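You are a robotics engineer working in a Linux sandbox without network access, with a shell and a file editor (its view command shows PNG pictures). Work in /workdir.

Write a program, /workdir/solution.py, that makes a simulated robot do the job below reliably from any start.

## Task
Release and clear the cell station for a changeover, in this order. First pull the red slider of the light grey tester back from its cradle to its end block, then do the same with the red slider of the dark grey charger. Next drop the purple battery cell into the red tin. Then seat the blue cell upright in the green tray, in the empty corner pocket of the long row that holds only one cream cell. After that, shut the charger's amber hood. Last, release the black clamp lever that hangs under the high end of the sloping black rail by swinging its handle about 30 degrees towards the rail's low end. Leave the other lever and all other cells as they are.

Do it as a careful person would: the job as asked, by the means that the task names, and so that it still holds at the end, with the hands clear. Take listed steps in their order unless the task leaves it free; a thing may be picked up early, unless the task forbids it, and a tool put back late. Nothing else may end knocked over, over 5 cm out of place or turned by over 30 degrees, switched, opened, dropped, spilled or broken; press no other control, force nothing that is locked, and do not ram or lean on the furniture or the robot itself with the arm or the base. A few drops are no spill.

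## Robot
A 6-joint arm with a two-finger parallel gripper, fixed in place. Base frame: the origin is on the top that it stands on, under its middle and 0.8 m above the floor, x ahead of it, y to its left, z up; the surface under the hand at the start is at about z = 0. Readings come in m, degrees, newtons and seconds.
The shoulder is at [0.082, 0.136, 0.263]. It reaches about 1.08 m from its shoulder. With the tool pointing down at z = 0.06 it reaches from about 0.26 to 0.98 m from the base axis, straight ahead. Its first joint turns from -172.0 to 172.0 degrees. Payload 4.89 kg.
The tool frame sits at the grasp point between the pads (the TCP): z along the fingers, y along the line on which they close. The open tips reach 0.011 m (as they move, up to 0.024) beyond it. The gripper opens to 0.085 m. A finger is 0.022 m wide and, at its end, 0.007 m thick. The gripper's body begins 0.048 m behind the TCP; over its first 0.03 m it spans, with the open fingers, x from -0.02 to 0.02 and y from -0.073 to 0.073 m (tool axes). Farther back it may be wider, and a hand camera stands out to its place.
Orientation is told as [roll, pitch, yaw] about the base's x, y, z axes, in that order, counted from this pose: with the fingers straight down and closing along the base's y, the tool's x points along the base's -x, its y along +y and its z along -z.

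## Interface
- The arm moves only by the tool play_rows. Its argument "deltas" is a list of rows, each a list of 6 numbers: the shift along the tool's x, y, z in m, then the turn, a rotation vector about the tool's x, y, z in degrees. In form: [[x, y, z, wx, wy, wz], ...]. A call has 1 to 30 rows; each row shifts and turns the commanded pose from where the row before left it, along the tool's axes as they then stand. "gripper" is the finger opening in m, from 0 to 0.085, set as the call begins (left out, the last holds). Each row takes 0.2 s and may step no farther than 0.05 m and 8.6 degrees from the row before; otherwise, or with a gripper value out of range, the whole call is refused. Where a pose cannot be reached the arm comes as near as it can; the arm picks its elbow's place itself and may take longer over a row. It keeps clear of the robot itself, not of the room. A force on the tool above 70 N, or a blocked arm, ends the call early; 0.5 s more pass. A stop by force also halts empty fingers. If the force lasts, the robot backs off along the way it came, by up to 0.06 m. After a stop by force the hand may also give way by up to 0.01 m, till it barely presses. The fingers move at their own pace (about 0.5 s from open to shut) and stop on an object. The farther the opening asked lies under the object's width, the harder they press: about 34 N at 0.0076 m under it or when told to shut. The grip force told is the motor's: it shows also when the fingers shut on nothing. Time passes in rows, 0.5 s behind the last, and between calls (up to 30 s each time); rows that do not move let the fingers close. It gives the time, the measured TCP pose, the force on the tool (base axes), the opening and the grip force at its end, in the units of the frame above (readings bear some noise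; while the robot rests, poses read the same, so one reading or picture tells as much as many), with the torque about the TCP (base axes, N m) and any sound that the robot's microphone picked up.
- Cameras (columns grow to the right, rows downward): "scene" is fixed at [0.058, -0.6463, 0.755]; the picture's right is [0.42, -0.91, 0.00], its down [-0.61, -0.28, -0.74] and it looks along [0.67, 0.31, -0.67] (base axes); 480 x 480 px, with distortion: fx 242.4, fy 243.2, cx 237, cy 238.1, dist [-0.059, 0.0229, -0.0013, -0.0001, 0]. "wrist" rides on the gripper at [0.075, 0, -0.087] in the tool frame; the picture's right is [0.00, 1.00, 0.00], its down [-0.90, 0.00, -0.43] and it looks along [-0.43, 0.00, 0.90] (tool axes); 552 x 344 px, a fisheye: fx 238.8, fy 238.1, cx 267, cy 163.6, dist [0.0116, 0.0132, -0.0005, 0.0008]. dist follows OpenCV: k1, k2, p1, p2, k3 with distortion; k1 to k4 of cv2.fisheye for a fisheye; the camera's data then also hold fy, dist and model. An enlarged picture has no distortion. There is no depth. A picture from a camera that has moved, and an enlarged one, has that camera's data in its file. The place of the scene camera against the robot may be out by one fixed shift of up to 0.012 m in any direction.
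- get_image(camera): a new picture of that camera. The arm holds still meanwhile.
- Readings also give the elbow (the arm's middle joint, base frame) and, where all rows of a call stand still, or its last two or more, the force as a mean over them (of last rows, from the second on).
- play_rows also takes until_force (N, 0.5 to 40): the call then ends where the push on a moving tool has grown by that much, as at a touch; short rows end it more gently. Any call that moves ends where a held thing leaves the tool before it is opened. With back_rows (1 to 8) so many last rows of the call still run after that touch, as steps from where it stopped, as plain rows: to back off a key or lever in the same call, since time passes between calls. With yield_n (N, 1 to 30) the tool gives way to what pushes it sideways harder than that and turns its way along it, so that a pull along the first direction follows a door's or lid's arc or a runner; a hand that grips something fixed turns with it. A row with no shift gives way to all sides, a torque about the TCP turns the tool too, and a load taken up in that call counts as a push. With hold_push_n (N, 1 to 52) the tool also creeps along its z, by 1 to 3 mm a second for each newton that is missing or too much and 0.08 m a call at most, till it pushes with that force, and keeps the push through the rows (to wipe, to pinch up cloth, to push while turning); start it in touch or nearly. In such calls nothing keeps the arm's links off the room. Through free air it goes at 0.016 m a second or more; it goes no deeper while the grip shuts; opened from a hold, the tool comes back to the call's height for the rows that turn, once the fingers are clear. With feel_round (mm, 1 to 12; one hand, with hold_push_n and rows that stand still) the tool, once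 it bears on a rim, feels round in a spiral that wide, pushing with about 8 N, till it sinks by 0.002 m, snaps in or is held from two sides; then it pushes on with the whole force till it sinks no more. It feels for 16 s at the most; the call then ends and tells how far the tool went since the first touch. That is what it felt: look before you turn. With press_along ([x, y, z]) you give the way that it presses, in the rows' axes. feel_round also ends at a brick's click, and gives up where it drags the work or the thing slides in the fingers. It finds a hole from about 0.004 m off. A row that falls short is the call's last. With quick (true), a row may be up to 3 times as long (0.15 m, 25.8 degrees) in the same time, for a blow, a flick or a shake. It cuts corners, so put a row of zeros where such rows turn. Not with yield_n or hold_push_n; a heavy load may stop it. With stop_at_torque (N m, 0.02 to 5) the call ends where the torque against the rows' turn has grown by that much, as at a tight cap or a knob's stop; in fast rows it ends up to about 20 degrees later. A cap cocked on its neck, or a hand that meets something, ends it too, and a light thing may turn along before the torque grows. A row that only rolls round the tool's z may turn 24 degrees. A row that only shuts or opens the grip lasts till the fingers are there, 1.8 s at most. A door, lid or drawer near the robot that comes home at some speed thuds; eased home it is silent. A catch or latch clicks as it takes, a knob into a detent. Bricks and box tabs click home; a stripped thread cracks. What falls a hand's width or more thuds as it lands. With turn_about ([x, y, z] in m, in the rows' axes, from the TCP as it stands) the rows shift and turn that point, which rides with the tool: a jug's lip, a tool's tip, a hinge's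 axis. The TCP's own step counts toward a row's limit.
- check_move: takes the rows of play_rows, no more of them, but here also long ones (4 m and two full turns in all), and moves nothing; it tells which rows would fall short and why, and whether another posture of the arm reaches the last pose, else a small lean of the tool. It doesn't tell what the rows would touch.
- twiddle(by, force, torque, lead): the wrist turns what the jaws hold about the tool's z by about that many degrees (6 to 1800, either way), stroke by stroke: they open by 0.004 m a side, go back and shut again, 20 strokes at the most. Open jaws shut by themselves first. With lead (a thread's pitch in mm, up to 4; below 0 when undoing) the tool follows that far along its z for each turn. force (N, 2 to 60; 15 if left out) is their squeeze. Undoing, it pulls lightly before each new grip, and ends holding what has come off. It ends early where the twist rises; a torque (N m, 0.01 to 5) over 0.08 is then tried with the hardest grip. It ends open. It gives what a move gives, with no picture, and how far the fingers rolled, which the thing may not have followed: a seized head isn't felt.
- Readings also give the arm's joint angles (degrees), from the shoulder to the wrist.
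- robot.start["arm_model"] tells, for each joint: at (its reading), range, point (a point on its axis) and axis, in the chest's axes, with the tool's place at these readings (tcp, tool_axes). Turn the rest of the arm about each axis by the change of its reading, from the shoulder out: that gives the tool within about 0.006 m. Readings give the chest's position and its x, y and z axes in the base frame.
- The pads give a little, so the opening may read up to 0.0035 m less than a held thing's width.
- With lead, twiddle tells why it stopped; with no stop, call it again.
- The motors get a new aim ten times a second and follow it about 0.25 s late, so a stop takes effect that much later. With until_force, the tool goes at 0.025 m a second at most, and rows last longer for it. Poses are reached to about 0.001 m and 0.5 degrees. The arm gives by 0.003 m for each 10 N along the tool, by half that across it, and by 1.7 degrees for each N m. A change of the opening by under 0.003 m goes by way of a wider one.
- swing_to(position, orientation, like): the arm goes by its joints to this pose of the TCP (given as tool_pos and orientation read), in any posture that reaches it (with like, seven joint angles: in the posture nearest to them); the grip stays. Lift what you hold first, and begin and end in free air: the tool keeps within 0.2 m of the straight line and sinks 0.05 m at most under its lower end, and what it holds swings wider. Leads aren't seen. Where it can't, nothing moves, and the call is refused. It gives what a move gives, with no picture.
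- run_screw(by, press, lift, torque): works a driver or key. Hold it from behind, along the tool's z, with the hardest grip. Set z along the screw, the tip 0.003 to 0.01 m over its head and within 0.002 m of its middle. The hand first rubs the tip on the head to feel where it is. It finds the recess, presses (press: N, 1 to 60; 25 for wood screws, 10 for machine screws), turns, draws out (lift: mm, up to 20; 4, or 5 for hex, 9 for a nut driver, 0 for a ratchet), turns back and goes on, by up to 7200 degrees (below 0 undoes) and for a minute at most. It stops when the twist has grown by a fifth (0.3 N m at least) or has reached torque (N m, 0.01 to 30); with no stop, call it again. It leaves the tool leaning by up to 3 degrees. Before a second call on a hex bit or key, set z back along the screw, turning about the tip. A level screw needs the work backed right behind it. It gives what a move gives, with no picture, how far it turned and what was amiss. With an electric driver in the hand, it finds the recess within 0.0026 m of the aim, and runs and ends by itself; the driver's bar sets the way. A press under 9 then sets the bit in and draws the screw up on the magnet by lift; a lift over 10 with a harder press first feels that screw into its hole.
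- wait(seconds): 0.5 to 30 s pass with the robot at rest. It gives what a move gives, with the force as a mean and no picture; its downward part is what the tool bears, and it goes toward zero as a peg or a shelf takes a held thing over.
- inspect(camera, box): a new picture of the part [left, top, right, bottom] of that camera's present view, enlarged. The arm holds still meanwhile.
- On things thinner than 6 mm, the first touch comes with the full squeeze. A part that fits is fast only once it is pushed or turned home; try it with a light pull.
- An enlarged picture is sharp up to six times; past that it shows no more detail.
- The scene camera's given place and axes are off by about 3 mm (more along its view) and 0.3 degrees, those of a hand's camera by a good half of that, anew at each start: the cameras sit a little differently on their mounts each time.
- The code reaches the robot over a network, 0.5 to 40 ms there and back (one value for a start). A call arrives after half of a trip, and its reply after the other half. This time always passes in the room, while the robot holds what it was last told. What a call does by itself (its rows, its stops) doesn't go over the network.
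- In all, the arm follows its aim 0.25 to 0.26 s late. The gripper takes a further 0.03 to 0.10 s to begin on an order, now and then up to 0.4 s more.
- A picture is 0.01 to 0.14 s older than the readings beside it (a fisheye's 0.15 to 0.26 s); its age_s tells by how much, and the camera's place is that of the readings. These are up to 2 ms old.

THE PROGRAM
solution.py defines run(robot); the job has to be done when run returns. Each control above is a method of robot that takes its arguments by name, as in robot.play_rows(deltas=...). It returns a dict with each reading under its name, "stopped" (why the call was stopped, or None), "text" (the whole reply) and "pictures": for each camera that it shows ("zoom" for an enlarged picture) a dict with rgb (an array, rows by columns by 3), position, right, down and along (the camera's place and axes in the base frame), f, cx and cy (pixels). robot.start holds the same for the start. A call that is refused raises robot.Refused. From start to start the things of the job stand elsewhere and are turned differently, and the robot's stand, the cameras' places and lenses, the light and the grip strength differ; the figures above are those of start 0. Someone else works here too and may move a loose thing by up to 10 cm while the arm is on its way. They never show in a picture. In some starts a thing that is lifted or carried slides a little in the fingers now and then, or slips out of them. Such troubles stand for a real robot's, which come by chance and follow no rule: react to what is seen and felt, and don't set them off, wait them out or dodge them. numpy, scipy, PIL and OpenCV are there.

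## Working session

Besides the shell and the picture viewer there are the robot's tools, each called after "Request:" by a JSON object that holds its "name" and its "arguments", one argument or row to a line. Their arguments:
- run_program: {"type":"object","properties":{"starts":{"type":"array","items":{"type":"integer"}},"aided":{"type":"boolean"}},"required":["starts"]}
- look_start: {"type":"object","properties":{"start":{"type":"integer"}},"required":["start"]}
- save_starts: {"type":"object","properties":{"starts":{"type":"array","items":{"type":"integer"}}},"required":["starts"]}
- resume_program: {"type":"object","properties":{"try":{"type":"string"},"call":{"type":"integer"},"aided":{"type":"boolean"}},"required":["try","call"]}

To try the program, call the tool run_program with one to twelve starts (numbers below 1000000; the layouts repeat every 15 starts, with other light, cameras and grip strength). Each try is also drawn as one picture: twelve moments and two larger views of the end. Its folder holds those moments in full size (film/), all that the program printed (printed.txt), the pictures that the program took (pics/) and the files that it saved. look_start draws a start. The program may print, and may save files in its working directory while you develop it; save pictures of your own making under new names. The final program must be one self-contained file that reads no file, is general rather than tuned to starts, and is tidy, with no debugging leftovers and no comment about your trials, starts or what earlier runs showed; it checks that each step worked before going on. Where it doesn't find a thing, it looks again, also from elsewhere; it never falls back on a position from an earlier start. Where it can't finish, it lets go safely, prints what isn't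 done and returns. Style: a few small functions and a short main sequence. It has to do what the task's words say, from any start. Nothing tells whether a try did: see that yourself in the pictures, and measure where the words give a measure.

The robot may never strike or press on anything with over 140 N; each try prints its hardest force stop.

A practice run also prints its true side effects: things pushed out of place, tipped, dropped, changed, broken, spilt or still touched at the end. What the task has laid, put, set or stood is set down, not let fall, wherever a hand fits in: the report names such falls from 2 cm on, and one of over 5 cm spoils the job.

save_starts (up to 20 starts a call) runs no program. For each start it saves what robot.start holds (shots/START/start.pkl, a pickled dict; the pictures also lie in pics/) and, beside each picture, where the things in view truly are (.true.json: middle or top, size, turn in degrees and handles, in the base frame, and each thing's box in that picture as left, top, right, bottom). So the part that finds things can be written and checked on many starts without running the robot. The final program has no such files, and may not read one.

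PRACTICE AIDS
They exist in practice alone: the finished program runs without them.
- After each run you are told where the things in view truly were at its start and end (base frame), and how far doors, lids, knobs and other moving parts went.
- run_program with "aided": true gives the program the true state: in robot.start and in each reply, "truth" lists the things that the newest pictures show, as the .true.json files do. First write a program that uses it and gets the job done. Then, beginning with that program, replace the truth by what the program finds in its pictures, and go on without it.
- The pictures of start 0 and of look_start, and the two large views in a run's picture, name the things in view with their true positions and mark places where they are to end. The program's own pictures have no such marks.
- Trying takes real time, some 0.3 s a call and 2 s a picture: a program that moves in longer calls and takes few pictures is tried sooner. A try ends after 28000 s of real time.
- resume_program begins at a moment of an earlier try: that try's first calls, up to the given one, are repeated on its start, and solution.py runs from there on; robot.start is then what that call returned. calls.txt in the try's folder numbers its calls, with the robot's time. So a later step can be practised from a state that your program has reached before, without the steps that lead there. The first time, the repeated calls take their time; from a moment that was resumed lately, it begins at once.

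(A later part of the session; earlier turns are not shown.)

Request:
{"name": "run_program", "arguments": {
  "starts": [149,150,151,152,153,154,155]
}}

```text
start 149: the program ran to its end; ended at 218 s after 143 calls; force stops 0; side effects: none; picture: runs/036_start149/film.png
truly, at the start (base frame, m): red tester probe middle [0.607, -0.328, 0.056], slid to 0.013 (shut 0.0, open 0.013); red charger probe middle [0.316, -0.332, 0.056], slid to 0.013 (shut 0.0, open 0.013); purple returned cell middle [0.559, -0.397, 0.035], turned 117.0 degrees; red reject tin middle [0.416, 0.08, 0.048], turned -68.0 degrees; blue returned cell middle [0.45, -0.384, 0.035], turned 0.0 degrees; green finished tray pocket one top [0.721, -0.266, 0.003], turned 0.0 degrees; amber charger hood middle [0.277, -0.268, 0.093], turned to 80.0 degrees (shut 0.0, open 80.0); left black clamp lever middle [0.914, -0.05, 0.209], turned to -0.0 degrees (shut 0.0, open 32.0); orange charge button middle [0.398, -0.33, 0.045], slid to -0.0 (shut 0.0, open 0.003); black charge dial middle [0.378, -0.253, 0.049], turned to 0.0 degrees (shut 0.0, open 90.0)
truly, at the end (base frame, m): red tester probe middle [0.62, -0.328, 0.056], slid to 0.0003 (shut 0.0, open 0.013); red charger probe middle [0.329, -0.332, 0.056], slid to 0.0002 (shut 0.0, open 0.013); red reject tin middle [0.414, 0.082, 0.048], turned -68.0 degrees; blue returned cell middle [0.725, -0.267, 0.038], turned 13.0 degrees; green finished tray pocket one top [0.724, -0.266, 0.003], turned -1.0 degrees; amber charger hood middle [0.277, -0.332, 0.073], turned to 0.2 degrees (shut 0.0, open 80.0); left black clamp lever middle [0.925, -0.05, 0.213], turned to 32.0 degrees (shut 0.0, open 32.0); new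 cell middle [0.833, -0.207, 0.038], turned -141.0 degrees; new cell middle [0.871, -0.207, 0.038], turned 136.0 degrees; new cell middle [0.833, -0.245, 0.038], turned -20.0 degrees; new cell middle [0.871, -0.245, 0.038], turned -176.0 degrees; new cell middle [0.909, -0.245, 0.038], turned -9.0 degrees; labelled cell middle [0.764, -0.191, 0.038], turned -72.0 degrees; new cell middle [0.947, -0.245, 0.038], turned 29.0 degrees; labelled cell middle [0.764, -0.152, 0.038], turned -46.0 degrees; black infeed tray middle [0.89, -0.226, 0.013], turned 0.0 degrees
truly, parts that move: red tester probe slides from 0 (shut) to 13 (open) mm: 13 at the start, 0.3 to 13 on the way, 0.3 at the end; red charger probe slides from 0 (shut) to 13 (open) mm: 13 at the start, 0.2 to 13 on the way, 0.2 at the end; amber charger hood turns from 0 (shut) to 80 (open) degrees: 80 at the start, -0 to 80 on the way, 0.2 at the end; left black clamp lever turns from 0 (shut) to 32 (open) degrees: -0 at the start, -0 to 32 on the way, 32 at the end; orange charge button slides from 0 (shut) to 3 (open) mm: -0 at the start, -0 to -0 on the way, -0 at the end; black charge dial turns from 0 (shut) to 90 (open) degrees: 0 at the start, 0 to 0 on the way, 0 at the end; charger contact pin slides from 0 (shut) to 4 (open) mm: -0 at the start, -0 to -0 on the way, -0 at the end; green test button slides from 0 (shut) to 3 (open) mm: -0 at the start, -0 to -0 on the way, -0 at the end
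All steps are done.

start 150: the program ran to its end; ended at 209 s after 144 calls; force stops 0; side effects: none; picture: runs/036_start150/film.png
truly, at the start (base frame, m): red tester probe middle [0.707, -0.328, 0.056], slid to 0.013 (shut 0.0, open 0.013); red charger probe middle [0.416, -0.332, 0.056], slid to 0.013 (shut 0.0, open 0.013); purple returned cell middle [0.864, -0.483, 0.035], turned -2.0 degrees; red reject tin middle [0.761, -0.045, 0.048], turned 154.0 degrees; blue returned cell middle [0.55, -0.435, 0.035], turned 0.0 degrees; green finished tray pocket one top [0.821, -0.317, 0.003], turned 0.0 degrees; amber charger hood middle [0.377, -0.268, 0.093], turned to 80.0 degrees (shut 0.0, open 80.0); left black clamp lever middle [1.014, -0.05, 0.209], turned to -0.0 degrees (shut 0.0, open 32.0); orange charge button middle [0.498, -0.33, 0.045], slid to -0.0 (shut 0.0, open 0.003)
truly, at the end (base frame, m): red tester probe middle [0.72, -0.328, 0.056], slid to 0.0 (shut 0.0, open 0.013); red charger probe middle [0.429, -0.332, 0.056], slid to 0.0001 (shut 0.0, open 0.013); purple returned cell middle [0.754, -0.041, 0.039], turned 38.0 degrees; red reject tin middle [0.76, -0.044, 0.048], turned 154.0 degrees; blue returned cell middle [0.821, -0.316, 0.038], turned 17.0 degrees; green finished tray pocket one top [0.821, -0.317, 0.003], turned 0.0 degrees; amber charger hood middle [0.377, -0.332, 0.073], turned to 0.3 degrees (shut 0.0, open 80.0); left black clamp lever middle [1.025, -0.05, 0.213], turned to 32.0 degrees (shut 0.0, open 32.0); new cell middle [0.933, -0.258, 0.038], turned -141.0 degrees; new cell middle [0.971, -0.258, 0.038], turned 136.0 degrees; new cell middle [0.933, -0.296, 0.038], turned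 -20.0 degrees; new cell middle [0.971, -0.296, 0.038], turned -176.0 degrees; labelled cell middle [0.859, -0.203, 0.038], turned -46.0 degrees; labelled cell middle [0.859, -0.241, 0.038], turned -71.0 degrees; new cell middle [1.009, -0.296, 0.038], turned -9.0 degrees; black infeed tray middle [0.99, -0.277, 0.013], turned 0.0 degrees
truly, parts that move: red tester probe slides from 0 (shut) to 13 (open) mm: 13 at the start, 0 to 13 on the way, 0 at the end; red charger probe slides from 0 (shut) to 13 (open) mm: 13 at the start, 0.1 to 13 on the way, 0.1 at the end; amber charger hood turns from 0 (shut) to 80 (open) degrees: 80 at the start, -0 to 80 on the way, 0.3 at the end; left black clamp lever turns from 0 (shut) to 32 (open) degrees: -0 at the start, -0 to 32 on the way, 32 at the end; orange charge button slides from 0 (shut) to 3 (open) mm: -0 at the start, -0 to -0 on the way, -0 at the end; charger contact pin slides from 0 (shut) to 4 (open) mm: -0 at the start, -0 to -0 on the way, -0 at the end; black charge dial turns from 0 (shut) to 90 (open) degrees: 0 at the start, 0 to 0 on the way, 0 at the end; green test button slides from 0 (shut) to 3 (open) mm: -0 at the start, -0 to -0 on the way, -0 at the end
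All steps are done.

start 151: the program ran to its end; ended at 214 s after 149 calls; force stops 0; side effects: none; picture: runs/036_start151/film.png
truly, at the start (base frame, m): red tester probe middle [0.707, -0.328, 0.056], slid to 0.013 (shut 0.0, open 0.013); red charger probe middle [0.416, -0.332, 0.056], slid to 0.013 (shut 0.0, open 0.013); purple returned cell middle [0.895, -0.39, 0.035], turned 0.0 degrees; red reject tin middle [0.534, 0.027, 0.048], turned -134.0 degrees; blue returned cell middle [0.55, -0.399, 0.035], turned 0.0 degrees; green finished tray pocket one top [0.821, -0.281, 0.003], turned 0.0 degrees; amber charger hood middle [0.377, -0.268, 0.093], turned to 80.0 degrees (shut 0.0, open 80.0); left black clamp lever middle [1.014, -0.05, 0.209], turned to -0.0 degrees (shut 0.0, open 32.0); black charge dial middle [0.478, -0.253, 0.049], turned to 0.0 degrees (shut 0.0, open 90.0); orange charge button middle [0.498, -0.33, 0.045], slid to -0.0 (shut 0.0, open 0.003); green test button middle [0.728, -0.247, 0.045], slid to -0.0 (shut 0.0, open 0.003)
truly, at the end (base frame, m): red tester probe middle [0.72, -0.328, 0.056], slid to 0.0002 (shut 0.0, open 0.013); red charger probe middle [0.429, -0.332, 0.056], slid to 0.0 (shut 0.0, open 0.013); red reject tin middle [0.535, 0.027, 0.048], turned -134.0 degrees; blue returned cell middle [0.821, -0.281, 0.038], turned 52.0 degrees; green finished tray pocket one top [0.821, -0.281, 0.003], turned 0.0 degrees; amber charger hood middle [0.377, -0.332, 0.073], turned to -0.0 degrees (shut 0.0, open 80.0); left black clamp lever middle [1.025, -0.05, 0.213], turned to 32.0 degrees (shut 0.0, open 32.0); new cell middle [0.933, -0.222, 0.038], turned -141.0 degrees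; new cell middle [0.971, -0.222, 0.038], turned 136.0 degrees; new cell middle [0.933, -0.26, 0.038], turned -20.0 degrees; new cell middle [0.971, -0.26, 0.038], turned -176.0 degrees; new cell middle [1.009, -0.26, 0.038], turned -9.0 degrees; labelled cell middle [0.859, -0.205, 0.038], turned -71.0 degrees; labelled cell middle [0.859, -0.167, 0.038], turned -46.0 degrees; new cell middle [1.047, -0.26, 0.038], turned 29.0 degrees; black infeed tray middle [0.99, -0.241, 0.013], turned 0.0 degrees
truly, parts that move: red tester probe slides from 0 (shut) to 13 (open) mm: 13 at the start, 0.2 to 13 on the way, 0.2 at the end; red charger probe slides from 0 (shut) to 13 (open) mm: 13 at the start, 0 to 13 on the way, 0 at the end; amber charger hood turns from 0 (shut) to 80 (open) degrees: 80 at the start, -0 to 80 on the way, -0 at the end; left black clamp lever turns from 0 (shut) to 32 (open) degrees: -0 at the start, -0 to 32 on the way, 32 at the end; black charge dial turns from 0 (shut) to 90 (open) degrees: 0 at the start, 0 to 0 on the way, 0 at the end; orange charge button slides from 0 (shut) to 3 (open) mm: -0 at the start, -0 to -0 on the way, -0 at the end; green test button slides from 0 (shut) to 3 (open) mm: -0 at the start, -0 to -0 on the way, -0 at the end; charger contact pin slides from 0 (shut) to 4 (open) mm: -0 at the start, -0 to -0 on the way, -0 at the end
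All steps are done.

start 152: the program ran to its end; ended at 208 s after 145 calls; force stops 0; side effects: none; picture: runs/036_start152/film.png
truly, at the start (base frame, m): red tester probe middle [0.268, -0.732, 0.056], slid to 0.013 (shut 0.0, open 0.013); red charger probe middle [0.06, -0.529, 0.056], slid to 0.013 (shut 0.0, open 0.013); purple returned cell middle [-0.064, -0.746, 0.035], turned -90.0 degrees; red reject tin middle [0.395, -0.517, 0.048], turned -176.0 degrees; blue returned cell middle [0.09, -0.688, 0.035], turned -45.0 degrees; green finished tray pocket one top [0.365, -0.796, 0.003], turned -45.0 degrees; amber charger hood middle [0.077, -0.456, 0.093], turned to 80.0 degrees (shut 0.0, open 80.0); left black clamp lever middle [0.682, -0.752, 0.209], turned to -0.0 degrees (shut 0.0, open 32.0); black charge dial middle [0.159, -0.517, 0.049], turned to 0.0 degrees (shut 0.0, open 90.0); green test button middle [0.34, -0.689, 0.045], slid to -0.0 (shut 0.0, open 0.003)
truly, at the end (base frame, m): red charger probe middle [0.069, -0.538, 0.056], slid to 0.0001 (shut 0.0, open 0.013); purple returned cell middle [0.395, -0.517, 0.039], turned -95.0 degrees; red reject tin middle [0.395, -0.517, 0.048], turned -176.0 degrees; blue returned cell middle [0.366, -0.795, 0.038], turned -9.0 degrees; green finished tray pocket one top [0.365, -0.796, 0.003], turned -45.0 degrees; amber charger hood middle [0.032, -0.502, 0.073], turned to -0.0 degrees (shut 0.0, open 80.0); left black clamp lever middle [0.69, -0.76, 0.213], turned to 32.0 degrees (shut 0.0, open 32.0); new cell middle [0.486, -0.833, 0.038], turned 174.0 degrees; new cell middle [0.513, -0.86, 0.038], turned 91.0 degrees; new cell middle [0.459, -0.86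, 0.038], turned -65.0 degrees; new cell middle [0.486, -0.887, 0.038], turned 139.0 degrees; labelled cell middle [0.446, -0.769, 0.038], turned -116.0 degrees; labelled cell middle [0.473, -0.742, 0.038], turned -91.0 degrees; new cell middle [0.513, -0.914, 0.038], turned -54.0 degrees; black infeed tray middle [0.513, -0.887, 0.013], turned -45.0 degrees; new cell middle [0.54, -0.941, 0.038], turned -16.0 degrees
truly, parts that move: red tester probe slides from 0 (shut) to 13 (open) mm: 13 at the start, 0.2 to 13 on the way, 0.2 at the end; red charger probe slides from 0 (shut) to 13 (open) mm: 13 at the start, 0.1 to 13 on the way, 0.1 at the end; amber charger hood turns from 0 (shut) to 80 (open) degrees: 80 at the start, -0 to 80 on the way, -0 at the end; left black clamp lever turns from 0 (shut) to 32 (open) degrees: -0 at the start, -0 to 32 on the way, 32 at the end; black charge dial turns from 0 (shut) to 90 (open) degrees: 0 at the start, 0 to 0 on the way, 0 at the end; green test button slides from 0 (shut) to 3 (open) mm: -0 at the start, -0 to -0 on the way, -0 at the end; tester contact pin slides from 0 (shut) to 4 (open) mm: -0 at the start, -0 to -0 on the way, -0 at the end; orange charge button slides from 0 (shut) to 3 (open) mm: -0 at the start, -0 to -0 on the way, -0 at the end
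All steps are done.

start 153: the program ran to its end; ended at 205 s after 145 calls; force stops 0; side effects: none; picture: runs/036_start153/film.png
truly, at the start (base frame, m): red tester probe middle [0.328, 0.607, 0.056], slid to 0.013 (shut 0.0, open 0.013); red charger probe middle [0.332, 0.316, 0.056], slid to 0.013 (shut 0.0, open 0.013); purple returned cell middle [0.552, 0.798, 0.035], turned 64.0 degrees; red reject tin middle [0.085, 0.525, 0.048], turned 155.0 degrees; blue returned cell middle [0.408, 0.45, 0.035], turned 90.0 degrees; green finished tray pocket one top [0.29, 0.721, 0.003], turned 90.0 degrees; amber charger hood middle [0.268, 0.277, 0.093], turned to 80.0 degrees (shut 0.0, open 80.0); left black clamp lever middle [0.05, 0.914, 0.209], turned to -0.0 degrees (shut 0.0, open 32.0)
truly, at the end (base frame, m): purple returned cell middle [0.071, 0.54, 0.015], turned -20.0 degrees; red reject tin middle [0.085, 0.526, 0.048], turned 154.0 degrees; left black clamp lever middle [0.05, 0.925, 0.213], turned to 32.0 degrees (shut 0.0, open 32.0); new cell middle [0.231, 0.833, 0.038], turned -51.0 degrees; new cell middle [0.231, 0.871, 0.038], turned -134.0 degrees; new cell middle [0.269, 0.833, 0.038], turned 70.0 degrees; new cell middle [0.269, 0.871, 0.038], turned -86.0 degrees; new cell middle [0.269, 0.909, 0.038], turned 81.0 degrees; labelled cell middle [0.214, 0.759, 0.038], turned 19.0 degrees; labelled cell middle [0.176, 0.759, 0.038], turned 44.0 degrees; new cell middle [0.269, 0.947, 0.038], turned 119.0 degrees; black infeed tray middle [0.25, 0.89, 0.013], turned 90.0 degrees; labelled cell middle [0.176, 0.721, 0.038], turned 153.0 degrees; green finished tray middle [0.233, 0.74, 0.013], turned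 90.0 degrees; white feed button middle [0.333, 1.029, 0.057], slid to -0.0 (shut 0.0, open 0.003); battery cell middle [-0.009, 1.014, 0.319], turned -90.0 degrees
truly, parts that move: red tester probe slides from 0 (shut) to 13 (open) mm: 13 at the start, 0 to 13 on the way, 0 at the end; red charger probe slides from 0 (shut) to 13 (open) mm: 13 at the start, 0.2 to 13 on the way, 0.2 at the end; amber charger hood turns from 0 (shut) to 80 (open) degrees: 80 at the start, -0 to 80 on the way, -0 at the end; left black clamp lever turns from 0 (shut) to 32 (open) degrees: -0 at the start, -0 to 32 on the way, 32 at the end; green test button slides from 0 (shut) to 3 (open) mm: -0 at the start, -0 to -0 on the way, -0 at the end; tester contact pin slides from 0 (shut) to 4 (open) mm: -0 at the start, -0 to -0 on the way, -0 at the end; black charge dial turns from 0 (shut) to 90 (open) degrees: 0 at the start, 0 to 0 on the way, 0 at the end; top left drawer slides from 0 (shut) to 380 (open) mm: 0 at the start, 0 to 0 on the way, 0 at the end
All steps are done.

start 154: the program ran to its end; ended at 4 s after 7 calls; force stops 1, the hardest at 78 N; side effects: none; picture: runs/036_start154/film.png
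truly, at the start (base frame, m): red tester probe middle [0.607, -0.328, 0.056], slid to 0.013 (shut 0.0, open 0.013); red charger probe middle [0.316, -0.332, 0.056], slid to 0.013 (shut 0.0, open 0.013); purple returned cell middle [0.399, -0.47, 0.035], turned -152.0 degrees; red reject tin middle [0.361, -0.111, 0.048], turned 161.0 degrees; blue returned cell middle [0.45, -0.495, 0.035], turned 0.0 degrees; green finished tray pocket one top [0.721, -0.377, 0.003], turned 0.0 degrees; amber charger hood middle [0.277, -0.268, 0.093], turned to 80.0 degrees (shut 0.0, open 80.0); left black clamp lever middle [0.914, -0.05, 0.209], turned to -0.0 degrees (shut 0.0, open 32.0)
truly, at the end (base frame, m): red tester probe middle [0.607, -0.328, 0.056], slid to 0.013 (shut 0.0, open 0.013); red charger probe middle [0.316, -0.332, 0.056], slid to 0.013 (shut 0.0, open 0.013); purple returned cell middle [0.399, -0.47, 0.035], turned -152.0 degrees; red reject tin middle [0.361, -0.111, 0.048], turned 161.0 degrees; blue returned cell middle [0.45, -0.495, 0.035], turned 0.0 degrees; green finished tray pocket one top [0.721, -0.377, 0.003], turned 0.0 degrees; amber charger hood middle [0.277, -0.268, 0.093], turned to 80.0 degrees (shut 0.0, open 80.0); left black clamp lever middle [0.914, -0.05, 0.209], turned to -0.0 degrees (shut 0.0, open 32.0)
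truly, parts that move: red tester probe slides from 0 (shut) to 13 (open) mm: 13 at the start, 13 to 13 on the way, 13 at the end; red charger probe slides from 0 (shut) to 13 (open) mm: 13 at the start, 13 to 13 on the way, 13 at the end; amber charger hood turns from 0 (shut) to 80 (open) degrees: 80 at the start, 80 to 80 on the way, 80 at the end; left black clamp lever turns from 0 (shut) to 32 (open) degrees: -0 at the start, -0 to -0 on the way, -0 at the end
Stopped: the hand was stopped on its way. Not done: find the station; pull back the tester's slider; pull back the charger's slider; drop the purple cell into the tin; seat the blue cell in the tray; shut the hood; release the lever.

start 155: the program ran to its end; ended at 206 s after 145 calls; force stops 0; side effects: none; picture: runs/036_start155/film.png
truly, at the start (base frame, m): red tester probe middle [0.707, -0.328, 0.056], slid to 0.013 (shut 0.0, open 0.013); red charger probe middle [0.416, -0.332, 0.056], slid to 0.013 (shut 0.0, open 0.013); purple returned cell middle [0.666, -0.396, 0.035], turned -123.0 degrees; red reject tin middle [0.484, -0.081, 0.048], turned -34.0 degrees; blue returned cell middle [0.55, -0.399, 0.035], turned 0.0 degrees; green finished tray pocket one top [0.821, -0.281, 0.003], turned 0.0 degrees; amber charger hood middle [0.377, -0.268, 0.093], turned to 80.0 degrees (shut 0.0, open 80.0); left black clamp lever middle [1.014, -0.05, 0.209], turned to -0.0 degrees (shut 0.0, open 32.0); black charge dial middle [0.478, -0.253, 0.049], turned to 0.0 degrees (shut 0.0, open 90.0); orange charge button middle [0.498, -0.33, 0.045], slid to -0.0 (shut 0.0, open 0.003)
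truly, at the end (base frame, m): red tester probe middle [0.72, -0.328, 0.056], slid to 0.0001 (shut 0.0, open 0.013); red charger probe middle [0.429, -0.332, 0.056], slid to 0.0 (shut 0.0, open 0.013); purple returned cell middle [0.484, -0.079, 0.039], turned -122.0 degrees; red reject tin middle [0.484, -0.081, 0.048], turned -34.0 degrees; blue returned cell middle [0.822, -0.282, 0.038], turned 52.0 degrees; green finished tray pocket one top [0.821, -0.281, 0.003], turned 0.0 degrees; amber charger hood middle [0.377, -0.332, 0.073], turned to 0.2 degrees (shut 0.0, open 80.0); left black clamp lever middle [1.025, -0.05, 0.213], turned to 32.0 degrees (shut 0.0, open 32.0); new cell middle [0.933, -0.222, 0.038], turned -141.0 degrees; new cell middle [0.971, -0.222, 0.038], turned 136.0 degrees; new cell middle [0.933, -0.26, 0.038], turned -20.0 degrees; new cell middle [0.971, -0.26, 0.038], turned -176.0 degrees; new cell middle [1.009, -0.26, 0.038], turned -9.0 degrees; labelled cell middle [0.859, -0.205, 0.038], turned -71.0 degrees; labelled cell middle [0.859, -0.167, 0.038], turned -46.0 degrees; new cell middle [1.047, -0.26, 0.038], turned 29.0 degrees
truly, parts that move: red tester probe slides from 0 (shut) to 13 (open) mm: 13 at the start, 0.1 to 13 on the way, 0.1 at the end; red charger probe slides from 0 (shut) to 13 (open) mm: 13 at the start, 0 to 13 on the way, 0 at the end; amber charger hood turns from 0 (shut) to 80 (open) degrees: 80 at the start, -0 to 80 on the way, 0.2 at the end; left black clamp lever turns from 0 (shut) to 32 (open) degrees: -0 at the start, -0 to 32 on the way, 32 at the end; black charge dial turns from 0 (shut) to 90 (open) degrees: 0 at the start, 0 to 0 on the way, 0 at the end; orange charge button slides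 from 0 (shut) to 3 (open) mm: -0 at the start, -0 to -0 on the way, -0 at the end; green test button slides from 0 (shut) to 3 (open) mm: -0 at the start, -0 to -0 on the way, -0 at the end; tester contact pin slides from 0 (shut) to 4 (open) mm: -0 at the start, -0 to -0 on the way, -0 at the end
All steps are done.
```

```bash
cd /workdir/runs/036_start154; cat calls.txt; ls film pics; cat pics/000_wrist.json; echo; cat pics/000_scene.json; python3 - <<'E'
from PIL import Image
import glob
f=sorted(glob.glob('film/*.png'))
ims=[Image.open(x).convert('RGB') for x in ('pics/000_scene.png','pics/000_wrist.png',f[-1])]
M=Image.new('RGB',(sum(i.width for i in ims),480)); x=0
for i in ims: M.paste(i,(x,0)); x+=i.width
M.save('/tmp/a.png')
E
```

```text
1 0.2 s inspect
2 0.3 s inspect
3 1.8 s inspect
4 2.0 s inspect
5 2.2 s check_move
6 3.3 s play_rows
7 4.0 s play_rows
film:
00_0s.png
01_0s.png
02_0s.png
03_0s.png
04_0s.png
05_0s.png
06_4s.png
07_4s.png
08_4s.png
09_4s.png
10_4s.png
11_4s.png

pics:
000_scene.json
000_scene.png
000_wrist.json
000_wrist.png
001_zoom.json
001_zoom.png
002_zoom.json
002_zoom.png
003_zoom.json
003_zoom.png
004_zoom.json
004_zoom.png
{"position": [0.4776, 0.0854, 0.4264], "right": [-0.0008, 1.0, -0.0012], "down": [0.9027, 0.0012, 0.4302], "along": [0.4302, -0.0008, -0.9027], "f": 238.8, "cx": 267.0, "cy": 163.6, "fy": 238.1, "dist": [0.0116, 0.0132, -0.0005, 0.0008], "model": "fisheye", "age_s": 0.24}
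{"position": [0.0554, -0.4949, 0.7666], "right": [0.6907, -0.7231, 0.0], "down": [-0.5685, -0.543, -0.618], "along": [0.4469, 0.4269, -0.7861], "f": 222.5, "cx": 237.0, "cy": 238.1, "fy": 223.2, "dist": [-0.059, 0.0229, -0.0013, -0.0001, 0], "model": "radial", "age_s": 0.047}
```

View /workdir/runs/036_start154/film.png

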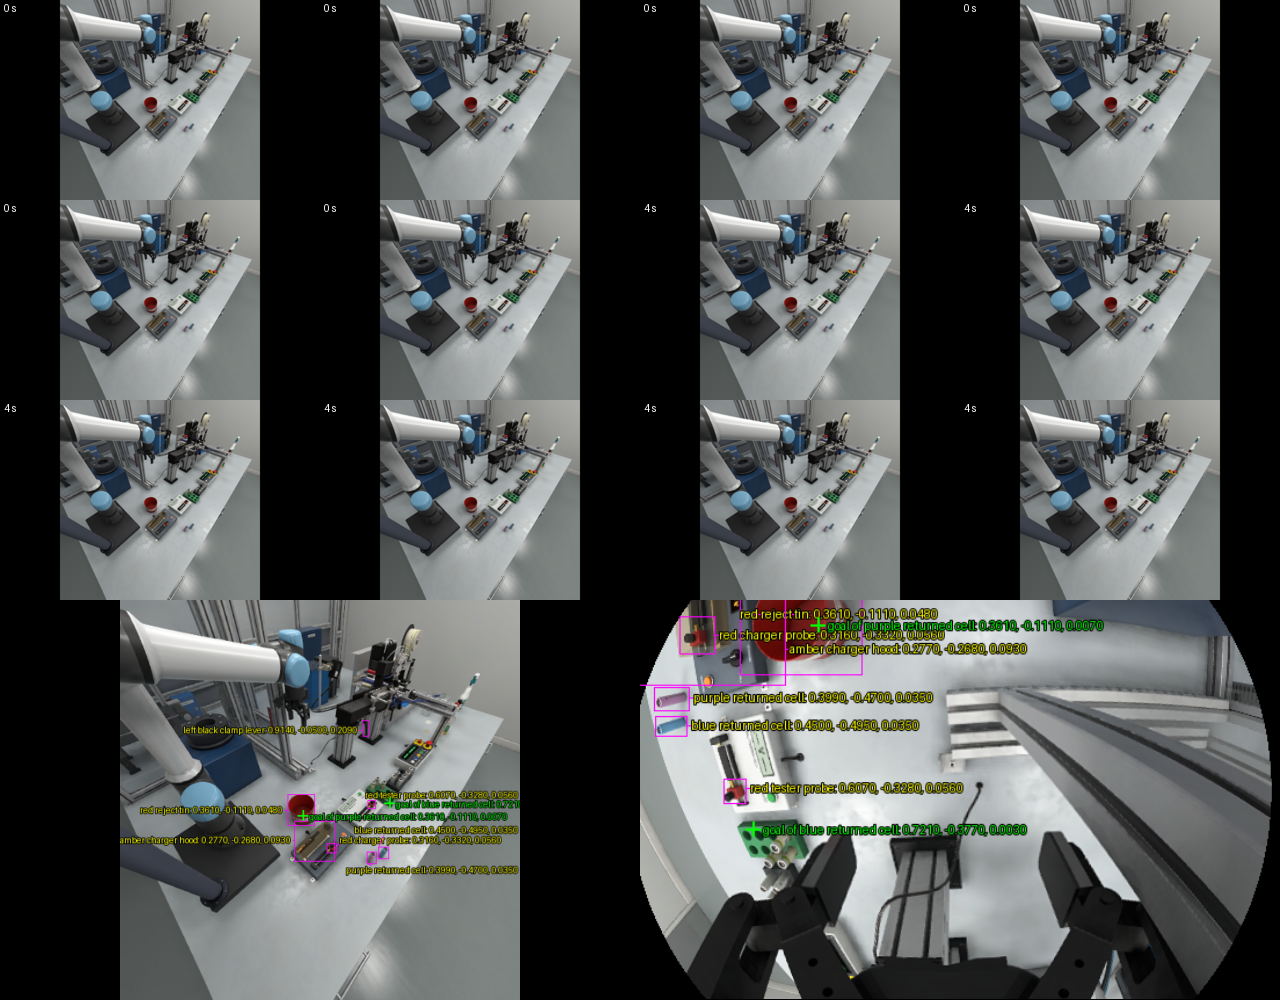

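View /tmp/a.png

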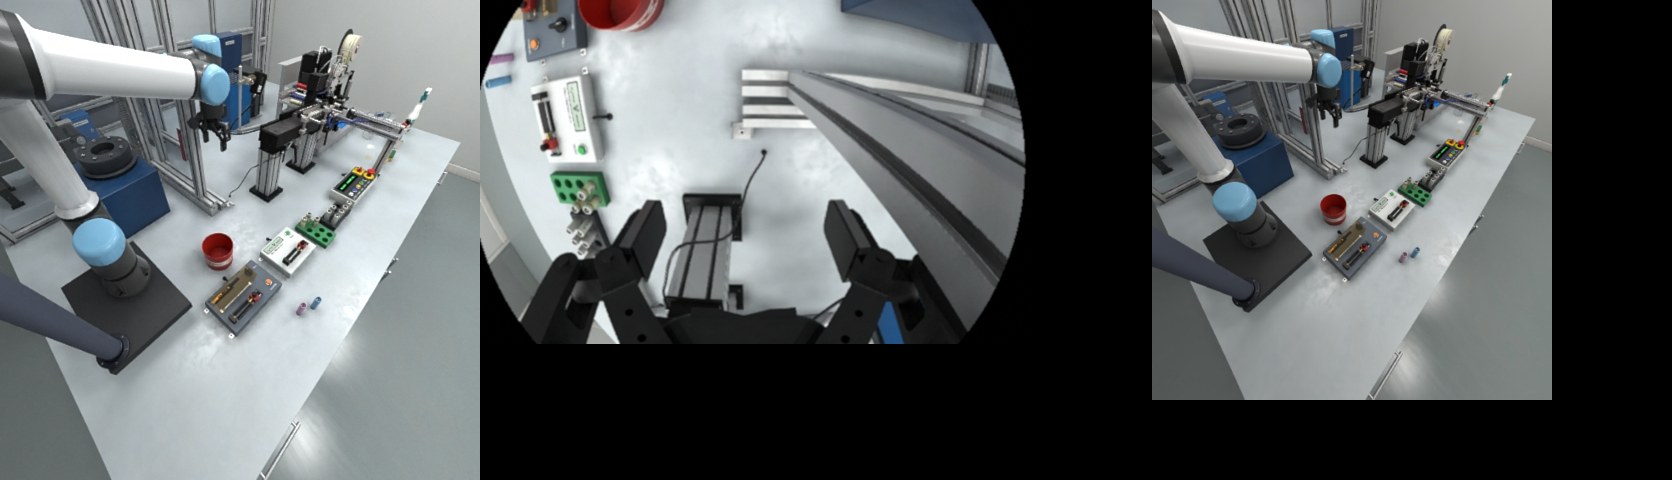

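```bash
cd /workdir/dev; ls; cat p1.py p3.py p4.py
```

```text
bak
base.py
cmp.py
dbg.py
dm.py
e1.py
e2.py
e3.py
e4.py
e5.py
e6.py
e7.py
hd.py
kin.py
lay.py
ld.py
mk.sh
mont.py
motion.py
ov.py
p1.py
p2.py
p3.py
p4.py
p5.py
q1.py
q2.py
q3.py
q4.py
sm.sh
st.py
sub.py
t.py
tl.py
tri.py
tv.py
tv2.py
tv3.py
tv4.py
tv5.py
"""Releases and clears the cell station: two sliders, two cells, the hood and the clamp lever.

Lengths are in m, angles in degrees. Once the station is found, all places are told in its frame: the origin
lies on the bench under the tester's slider, x is the way the sliders are pulled, y points to the back.
"""
from contextlib import suppress
from itertools import permutations, product

import cv2
import numpy as np
from scipy.ndimage import map_coordinates
from scipy.optimize import least_squares
from scipy.spatial.distance import pdist
from scipy.spatial.transform import Rotation

X, _, UP = np.eye(3)
FINGERS_DOWN = np.diag([-1.0, 1.0, -1.0])
TIP = 0.022  # from the TCP to the ends of the shut fingers
WRIST = 0.26  # from the TCP back to the middle of the wrist
CRUISE = 0.175  # the least height at which the hand crosses the bench
OPEN, WIDE = 0.042, 0.085  # the opening that goes round a knob or a cell, and the widest

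# Hue, its tolerance and the least saturation.
COLOURS = {"red": (2, 15, 0.33), "orange": (26, 10, 0.4), "green": (135, 25, 0.25),
           "blue": (197, 24, 0.21), "purple": (312, 32, 0.09)}

# The build of the equipment.
SLIDERS = {"tester": np.array([0, 0, 0.056]), "charger": np.array([-0.291, -0.004, 0.056])}
BUTTONS = {"orange": np.array([-0.209, -0.002, 0.047]), "green": np.array([0.021, 0.081, 0.047])}
HOOD_HINGE, LEVER_HUB = np.array([-0.331, 0.040, 0.045]), np.array([0.305, 0.280, 0.23])
SLIDER_SIZE, SLIDER_TRAVEL, KNOB_HEIGHT = (0.0195, 0.0255, 0.019), 0.013, 0.076
CELL_RADIUS, CELL_LENGTH, CAP_RADIUS, TIN_RADIUS, TIN_HEIGHT = 0.0105, 0.07, 0.0078, 0.057, 0.095
TRAY_SIZE, TRAY_TOP = (0.079, 0.155, 0.026), 0.026
POCKET_PITCH, POCKET_RADIUS, POCKET_FLOOR = 0.038, 0.012, 0.003
FIXTURES = {  # two opposite corners of each
    "bench": [(-2, -2, -1), (2, 2, 0)],
    "tester": [(-0.13, -0.04, 0), (0.045, 0.11, 0.047)], "tester cradle": [(-0.11, -0.015, 0), (0.03, 0.015, 0.066)],
    "charger": [(-0.42, -0.04, 0), (-0.18, 0.115, 0.05)], "charger cradle": [(-0.4, -0.02, 0), (-0.26, 0.01, 0.066)],
    "hood": [(-0.42, 0.035, 0), (-0.245, 0.105, 0.147)], "feed and panel": [(0.19, -0.02, 0), (0.7, 0.17, 0.08)],
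    "pillar": [(0.138, 0.276, 0), (0.265, 0.404, 0.45)], "rail": [(0.16, 0.29, 0.24), (0.8, 0.42, 0.45)],
    "post": [(-0.127, 0.517, 0), (-0.078, 0.6, 1.2)], "post foot": [(-0.125, 0.39, 0), (0.02, 0.7, 0.04)],
    "cable": [(0.12, 0.29, 0.224), (0.25, 0.305, 0.236)], "cable bend": [(0.086, 0.3, 0.205), (0.125, 0.335, 0.234)],
    "cable fall": [(0.088, 0.33, 0.07), (0.13, 0.415, 0.215)], "cable end": [(0.05, 0.4, 0), (0.11, 0.46, 0.08)],
    "cabinet": [(-0.6, 0.587, 0), (-0.227, 0.9, 0.5)]}
# The middles of the parts of the bench that are searched for loose things.
ZONES = np.array([(-0.15, -0.13, 0), (0.08, 0.1, 0), (-0.15, 0.24, 0), (0.15, -0.13, 0),
                  (-0.2, 0.38, 0), (-0.38, -0.12, 0), (-0.33, 0.2, 0)])
FREE_SPOTS = np.array([(-0.1, -0.15, 0), (-0.22, -0.15, 0), (0.02, -0.15, 0)])


class Unfinished(Exception):
    """A step cannot be done."""


class Slipped(Exception):
    """The cell has left the fingers."""


# ---- Geometry

def unit(v):
    return np.asarray(v, float) / np.linalg.norm(v)


def apart(a, b):
    """The level distance between two places."""
    return np.hypot(a[0] - b[0], a[1] - b[1])


def wrap(angle):
    return (angle + 180) % 360 - 180


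def bearing(v):
    return np.degrees(np.arctan2(v[1], v[0]))


def turn(axes, angles):
    return Rotation.from_euler(axes, angles, degrees=True).as_matrix()


def facing(heading, lean=0.0, roll=0.0):
    """The tool's axes: fingers down, then leaned towards the heading and rolled about it."""
    return turn("yxz", [-lean, roll, heading]) @ FINGERS_DOWN


def way_to(pos, rot, behind=0.0, above=0.0):
    """A pose to set out from, behind or above a goal, and that goal."""
    return [(pos - behind * rot[:, 2] + above * UP, rot), (pos, rot)]


def raised(pos, rot, height=CRUISE):
    return pos + max(0, height - pos[2]) * UP, rot


def hood_handle(angle):
    return HOOD_HINGE + turn("x", -angle) @ [0, -0.0916, 0.0273]


def lever_tip(angle):
    return LEVER_HUB + turn("y", -angle) @ [0.004, -0.014, -0.0725]


def ring(radius, z=0.0):
    angles = np.linspace(0, 2 * np.pi, 32, endpoint=False)
    return np.c_[radius * np.cos(angles), radius * np.sin(angles), np.full(32, z)]


def block(size):
    return np.array(list(product((-0.5, 0.5), repeat=3))) * size


def placed(points, pose):
    """A shape's points at a pose: x, y, z, the bearing and the tilt from upright."""
    return points @ turn("yz", [pose[4], pose[3]]).T + pose[:3]


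def axis_of(cell):
    """The way from a cell's foot to its cap."""
    return placed(UP, cell) - cell[:3]


CELL = np.r_[ring(CELL_RADIUS, -CELL_LENGTH / 2), ring(CELL_RADIUS, CELL_LENGTH / 2)]
CAP = CELL_LENGTH / 2 * UP
TIN = np.r_[ring(TIN_RADIUS, TIN_HEIGHT), ring(0.95 * TIN_RADIUS, 0.5 * TIN_HEIGHT)]  # the part above its label
TRAY = block(TRAY_SIZE) + TRAY_TOP / 2 * UP
POCKETS = np.array([[(x * POCKET_PITCH, y * POCKET_PITCH, TRAY_TOP) for y in (-1.5, -0.5, 0.5, 1.5)]
                    for x in (-0.5, 0.5)])


# ---- The hand

class Hand:
    """The gripper with the cameras, and what it knows of the things round it."""

    def __init__(self, robot):
        self.robot, self.origin, self.axes = robot, np.zeros(3), np.eye(3)
        self.base = np.array(robot.start["arm_model"]["point"][0])
        self.obstacles, self.seen = dict(FIXTURES), {}
        self.held = None  # the pose of the held cell in the tool's frame
        self.read(robot.start)
        self.aim = self.pos, self.rot
        self.lenses = {name: {**p, "axes": np.c_[p["right"], p["down"], p["along"]], "gains": white_balance(p["rgb"])}
                       for name, p in robot.start["pictures"].items()}
        self.lenses["wrist"] = in_frame(self.lenses["wrist"], self.pos, self.rot)
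        self.mount_error = np.zeros(3)

    def read(self, reply):
        self.pos = (reply["tool_pos"] - self.origin) @ self.axes
        self.rot = self.axes.T @ turn("xyz", reply["orientation"]) @ FINGERS_DOWN
        self.gap = reply["finger_gap"]

    def shift_frame(self, origin, axes):
        self.origin, self.axes = self.origin + self.axes @ origin, self.axes @ axes
        self.base = (self.base - origin) @ axes
        self.pos, self.rot = (self.pos - origin) @ axes, axes.T @ self.rot
        self.aim = (self.aim[0] - origin) @ axes, axes.T @ self.aim[1]

    def look(self, point, radius, camera="wrist"):
        """An enlarged picture of what lies round a point."""
        lens = self.lenses[camera]
        target = (point - self.pos) @ self.rot if camera == "wrist" else self.origin + self.axes @ point
        size = np.array(lens["rgb"].shape[1::-1])
        half = np.clip(lens["f"] * radius / np.linalg.norm(target - lens["position"]), 40, size.min() / 2)
        middle = np.clip(project(lens, target), half, size - half)
        box = [int(v) for v in (*(middle - half), *(middle + half))]
        p = self.robot.inspect(camera=camera, box=box)["pictures"]["zoom"]
        view = in_frame({**p, "axes": np.c_[p["right"], p["down"], p["along"]]}, self.origin, self.axes)
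        view["rgb"] = cv2.GaussianBlur(np.float32(p["rgb"] * lens["gains"] / 255), (0, 0), 1.2)
        if camera == "wrist":
            view["position"] -= self.rot @ self.mount_error
        return view

    def ahead(self, pos):
        """The heading at which the wrist is untwisted."""
        return bearing(pos[:3] - self.base) - np.degrees(np.arcsin(min(1, 0.134 / apart(pos, self.base))))

    def twist(self, pos, rot):
        return wrap(bearing(rot[:, 1]) - 90 - self.ahead(pos))

    def all_round(self, point, leans):
        return [facing(self.ahead(point) + twist, lean) for twist in range(-150, 151, 15) for lean in leans]

    def upright_lean(self):
        """The lean at which the held cell hangs upright."""
        return wrap(self.held[4] - 180)

    def faces(self, rot):
        return Rotation.from_matrix(self.rot.T @ rot).magnitude() < np.radians(5)

    def between(self, start, end, share):
        """A pose on the line between two; the wrist turns the way that keeps it off its stops."""
        (p0, r0), (p1, r1) = start, end
        h0, h1 = (self.ahead(p) + self.twist(p, r) for p, r in (start, end))
        level = turn("z", -h0) @ r0
        tilt = Rotation.from_matrix(level.T @ turn("z", -h1) @ r1).as_rotvec()
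        rot = turn("z", h0 + share * (h1 - h0)) @ level @ Rotation.from_rotvec(share * tilt).as_matrix()
        return p0 + share * (p1 - p0), rot

    def path(self, start, end, step=0.04, angle=7):
        """Poses from one to another, eased at both ends."""
        turning = 8 * Rotation.from_matrix(start[1].T @ self.between(start, end, 1 / 8)[1]).magnitude()
        count = max(np.linalg.norm(end[0] - start[0]) / step, 1.15 * np.degrees(turning) / angle)
        pace = np.r_[0.3, 0.7, np.ones(int(count)), 0.6, 0.2]
        return [self.between(start, end, share) for share in np.cumsum(pace) / pace.sum()]

    def rows(self, poses):
        return [np.r_[(p1 - p0) @ r0, Rotation.from_matrix(r0.T @ r1).as_rotvec(degrees=True)].tolist()
                for (p0, r0), (p1, r1) in zip([self.aim, *poses], poses)]

    def follow(self, poses, **options):
        """Goes through the poses, as far as the arm gets. Tells whether something stopped it."""
        for first in range(0, len(poses), 30):
            part = poses[first:first + 30]
            reply = self.robot.play_rows(deltas=self.rows(part), **options)
            self.read(self.robot.wait(seconds=0.5) if self.held is not None and reply["stopped"] else reply)
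            astray = reply["stopped"] or np.linalg.norm(self.pos - part[-1][0]) > 0.008
            self.aim = self.between(part[-1], (self.pos, self.rot), 1 if astray else 0.25)
            if self.held is not None and self.gap < CELL_RADIUS:
                self.held = None
                raise Slipped
            if astray:
                break
        return bool(reply["stopped"])

    def move(self, pos, rot=None):
        goal = pos, self.aim[1] if rot is None else rot
        for _ in range(3):
            if self.follow(self.path(self.aim, goal)):
                raise Unfinished("the hand was stopped on its way")
            if np.linalg.norm(self.pos - pos) < 0.008:
                return
        raise Unfinished("a place is out of reach")

    def feel(self, pos, force=5, step=0.005):
        """Goes slowly towards a place. Tells whether a touch ended the move."""
        return self.follow(self.path(self.aim, (pos, self.aim[1]), step), until_force=force)

    def grip(self, gap):
        self.follow([self.aim], gripper=gap)

    def release(self, by=0.02):
        self.held = None
        self.grip(min(self.gap + by, WIDE))

    def back_off(self, distance):
        self.move(self.aim[0] - distance * self.rot[:, 2])

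    def avoid(self, name, points):
        self.obstacles[name] = [points.min(0) * [1, 1, 0], points.max(0)]

    def clearances(self, pos, rot, gap):
        """The distances from the obstacles to balls that stand for the hand, its load and the wrist."""
        balls = [(0, side * (gap / 2 + out), z, radius) for side in (-1, 1)
                 for out, z, radius in ((0, 0.01, 0.01), (0.008, -0.018, 0.014), (0.018, -0.05, 0.022))]
        balls += [(0, 0, -0.1, 0.042), (0, 0, -0.15, 0.042), (0, 0, -0.24, 0.055),
                  (0.083, 0, -0.1, 0.026), (-0.04, 0, -0.11, 0.022)]
        across = turn("z", self.ahead(pos - WRIST * rot[:, 2]))[:, 1] @ rot
        joint = 0.1 * unit(np.cross(across, UP)) - WRIST * UP
        balls += [(*joint, 0.055), (*(joint - 0.134 * across), 0.06)]
        if self.held is not None:
            balls += [(*p, CELL_RADIUS) for p in placed(np.outer([-0.025, 0, 0.025], UP), self.held)]
        balls, boxes = np.array(balls), np.array(list(self.obstacles.values()))
        middles = (pos + balls[:, :3] @ rot.T)[:, None]
        rounding = np.outer([name == "tin" for name in self.obstacles], [TIN_RADIUS, TIN_RADIUS, 0])
        x, y, z = np.moveaxis(middles - np.clip(middles, boxes[:, 0] + rounding, boxes[:, 1] - rounding), -1, 0)
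        return np.hypot(np.maximum(np.hypot(x, y) - rounding[:, 0], 0), z) - balls[:, 3:]

    def reaches(self, poses):
        rows = self.rows(self.path(self.aim, poses[0], 0.5, 90) + poses[1:])
        return "every row is in reach" in self.robot.check_move(deltas=rows)["text"]

    def choose(self, ways, gap=OPEN):
        """Of several ways, the roomiest and easiest that the arm reaches, or None."""
        def cost(way):
            (start, _), (pos, rot) = way
            room = np.min([self.clearances(p, rot, gap) for p in np.linspace(start, pos, 6)], axis=0)
            if room.min() < -0.002 or abs(self.twist(pos, rot)) > 160:
                return np.inf
            stretch = max(0, apart(pos - WRIST * rot[:, 2], self.base) - 0.78)
            return ((np.maximum(0.02 - room, 0) / 0.01) ** 2).sum() + (stretch / 0.04) ** 2 \
                + 5 * (1 + rot[2, 2]) + (self.twist(pos, rot) / 120) ** 2 - 0.4 * self.faces(rot)

        ranked = sorted(zip(map(cost, ways), ways), key=lambda pair: pair[0])
        return next((way for price, way in ranked if price < np.inf and self.reaches([raised(*way[0]), *way])), None)

    def travel(self, pos, rot):
        """Goes up, across and down, no higher than the obstacles ask for."""
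        ends = [self.aim, (pos, rot)]
        margin = np.minimum(0.025, np.minimum(*(self.clearances(p, r, self.gap) for p, r in ends)) - 0.003)
        for height in (0 if apart(pos, self.pos) < 0.04 else CRUISE, CRUISE, 0.2, 0.235):
            way = [raised(*end, height) for end in ends]
            if all((self.clearances(p, r, self.gap) > margin).all() for p, r in self.path(*way, 0.02)):
                break
        for p, r in way:
            if min(np.linalg.norm(p - self.aim[0]), np.linalg.norm(p - pos)) > 0.005:
                self.move(p, r)
        self.move(pos, rot)


# ---- Finding

def needed(found, lack):
    if found is None:
        raise Unfinished(lack)
    return found


def frame_of(tester, charger):
    return tester * [1, 1, 0], turn("z", bearing(charger - tester) - bearing(SLIDERS["charger"]))


def draw_in(hand, rise):
    """Takes the hand towards the base, where there is room to turn. A hemmed-in arm first swings to the front."""
    for _ in range(5):
        inwards = np.clip(apart(hand.pos, hand.base) - 0.35, 0, 0.1) * unit((hand.base - hand.pos) * [1, 1, 0])
        if hand.reaches([(hand.pos + inwards + rise * UP, hand.rot)]):
            return hand.move(hand.pos + inwards + rise * UP)
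        swing = turn("z", -8 * np.sign(hand.axes[1] @ (hand.pos - hand.base)))
        hand.move(hand.base + swing @ (hand.pos - hand.base), swing @ hand.rot)


def spot_station(hand):
    """The station's rough frame: two red sliders, told apart by the buttons on their housings."""
    spots = {colour: [] for colour in ("red", *BUTTONS)}
    for _ in range(3):
        for camera, side in product(("scene", "wrist"), (-30, 0, -65, 35, 70)):
            view = hand.look(turn("z", side) @ [0.65, 0, 0], 0.35, camera)
            for colour, found in spots.items():
                found += [place for _, place in patches(view, colour, 0.056 if colour == "red" else 0.047, 0.008, 0.05)]
            for tester, charger in permutations(spots["red"], 2):
                origin, axes = frame_of(tester, charger)
                if apart(origin + axes @ SLIDERS["charger"], charger) < 0.02 and all(
                        any(apart(origin + axes @ place, spot) < 0.02 for spot in spots[colour])
                        for colour, place in BUTTONS.items()):
                    return origin, axes
        draw_in(hand, 0.06)
    raise Unfinished("the tester and the charger are not to be seen")


def sight_slider(hand, name, twists=range(-150, 151, 15)):
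    """A slider's place, seen from straight above it or, failing that, aslant."""
    home = SLIDERS[name]
    for lean in (-20, -8, 5):
        turns = [facing(hand.ahead(home) + twist, lean) for twist in twists]
        way = hand.choose([way_to(home - 0.12 * rot[:, 2], rot) for rot in turns], hand.gap)
        if way is not None:
            hand.travel(*way[0])
            slider = see_slider(hand.look(home, 0.05), home)
            if slider is not None:
                return slider[:3]
    raise Unfinished(f"the {name}'s slider is not to be seen")


def observe(hand, name, view):
    """Looks for a loose thing in a picture and notes where it is."""
    shape, see = LOOSE[name]
    pose = see(view)
    if pose is not None:
        hand.seen[name] = pose
        hand.avoid(name, placed(shape, pose))
    return pose


def survey(hand):
    """Notes the loose things that the scene camera shows."""
    for zone in ZONES:
        if unseen := LOOSE.keys() - hand.seen.keys():
            view = hand.look(zone, 0.26, "scene")
            for name in unseen:
                observe(hand, name, view)


def find_station(hand):
    """Sets the station's frame. Two looks at one slider from different sides also tell the wrist camera's error."""
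    hand.shift_frame(*spot_station(hand))
    survey(hand)
    draw_in(hand, 0)
    (first, before), (second, after) = ((sight_slider(hand, "tester", [twist]), hand.rot) for twist in (80, -80))
    hand.mount_error[:2] = np.linalg.solve((before - after)[:2, :2], (first - second)[:2])
    hand.shift_frame(*frame_of(second - after @ hand.mount_error, sight_slider(hand, "charger")))
    survey(hand)


def way_over(hand, place, offset):
    """A way to a viewpoint from which a place lies at that offset, in the tool's axes."""
    return hand.choose([way_to(place - rot @ offset, rot) for rot in hand.all_round(place, (0, 20))], hand.gap)


def search(hand, name):
    """Sightings of a loose thing, zone by zone from where it last was: by the scene camera, and from above."""
    zones = sorted(ZONES, key=lambda zone: apart(zone, hand.seen.get(name, hand.pos)))
    for camera, zone in [("scene", zones[0]), *product(("wrist", "scene"), zones)]:
        if camera == "wrist":
            way = way_over(hand, zone, [0.02, 0, 0.27])
            if way is None:
                continue
            hand.travel(*way[0])
        if observe(hand, name, hand.look(zone, 0.26, camera)) is not None:
            yield hand.seen[name]


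def close_in(hand, name, plan, radius):
    """Follows a loose thing till it is seen from the start of the way that plan gives for it.

    Gives the thing's pose, that way and the last picture.
    """
    sightings, found, view = search(hand, name), hand.seen.get(name), None
    for _ in range(12):
        if found is None:
            found, view = needed(next(sightings, None), f"the {name} is not to be seen within reach"), None
        way = plan(found)
        if way is None and view is None:
            way = way_over(hand, found[:3] * [1, 1, 0], [0.07, 0, 0.17])
        if way is None:
            found = None
        elif view is not None and np.linalg.norm(way[0][0] - hand.pos) < 0.01 and hand.faces(way[0][1]):
            return found, way, view
        else:
            hand.travel(*way[0])
            view = hand.look(placed(LOOSE[name][0], found).mean(0), radius)
            if name == "purple cell":
                observe(hand, "blue cell", view)
            found = observe(hand, name, view)
    raise Unfinished(f"the {name} cannot be reached")
```

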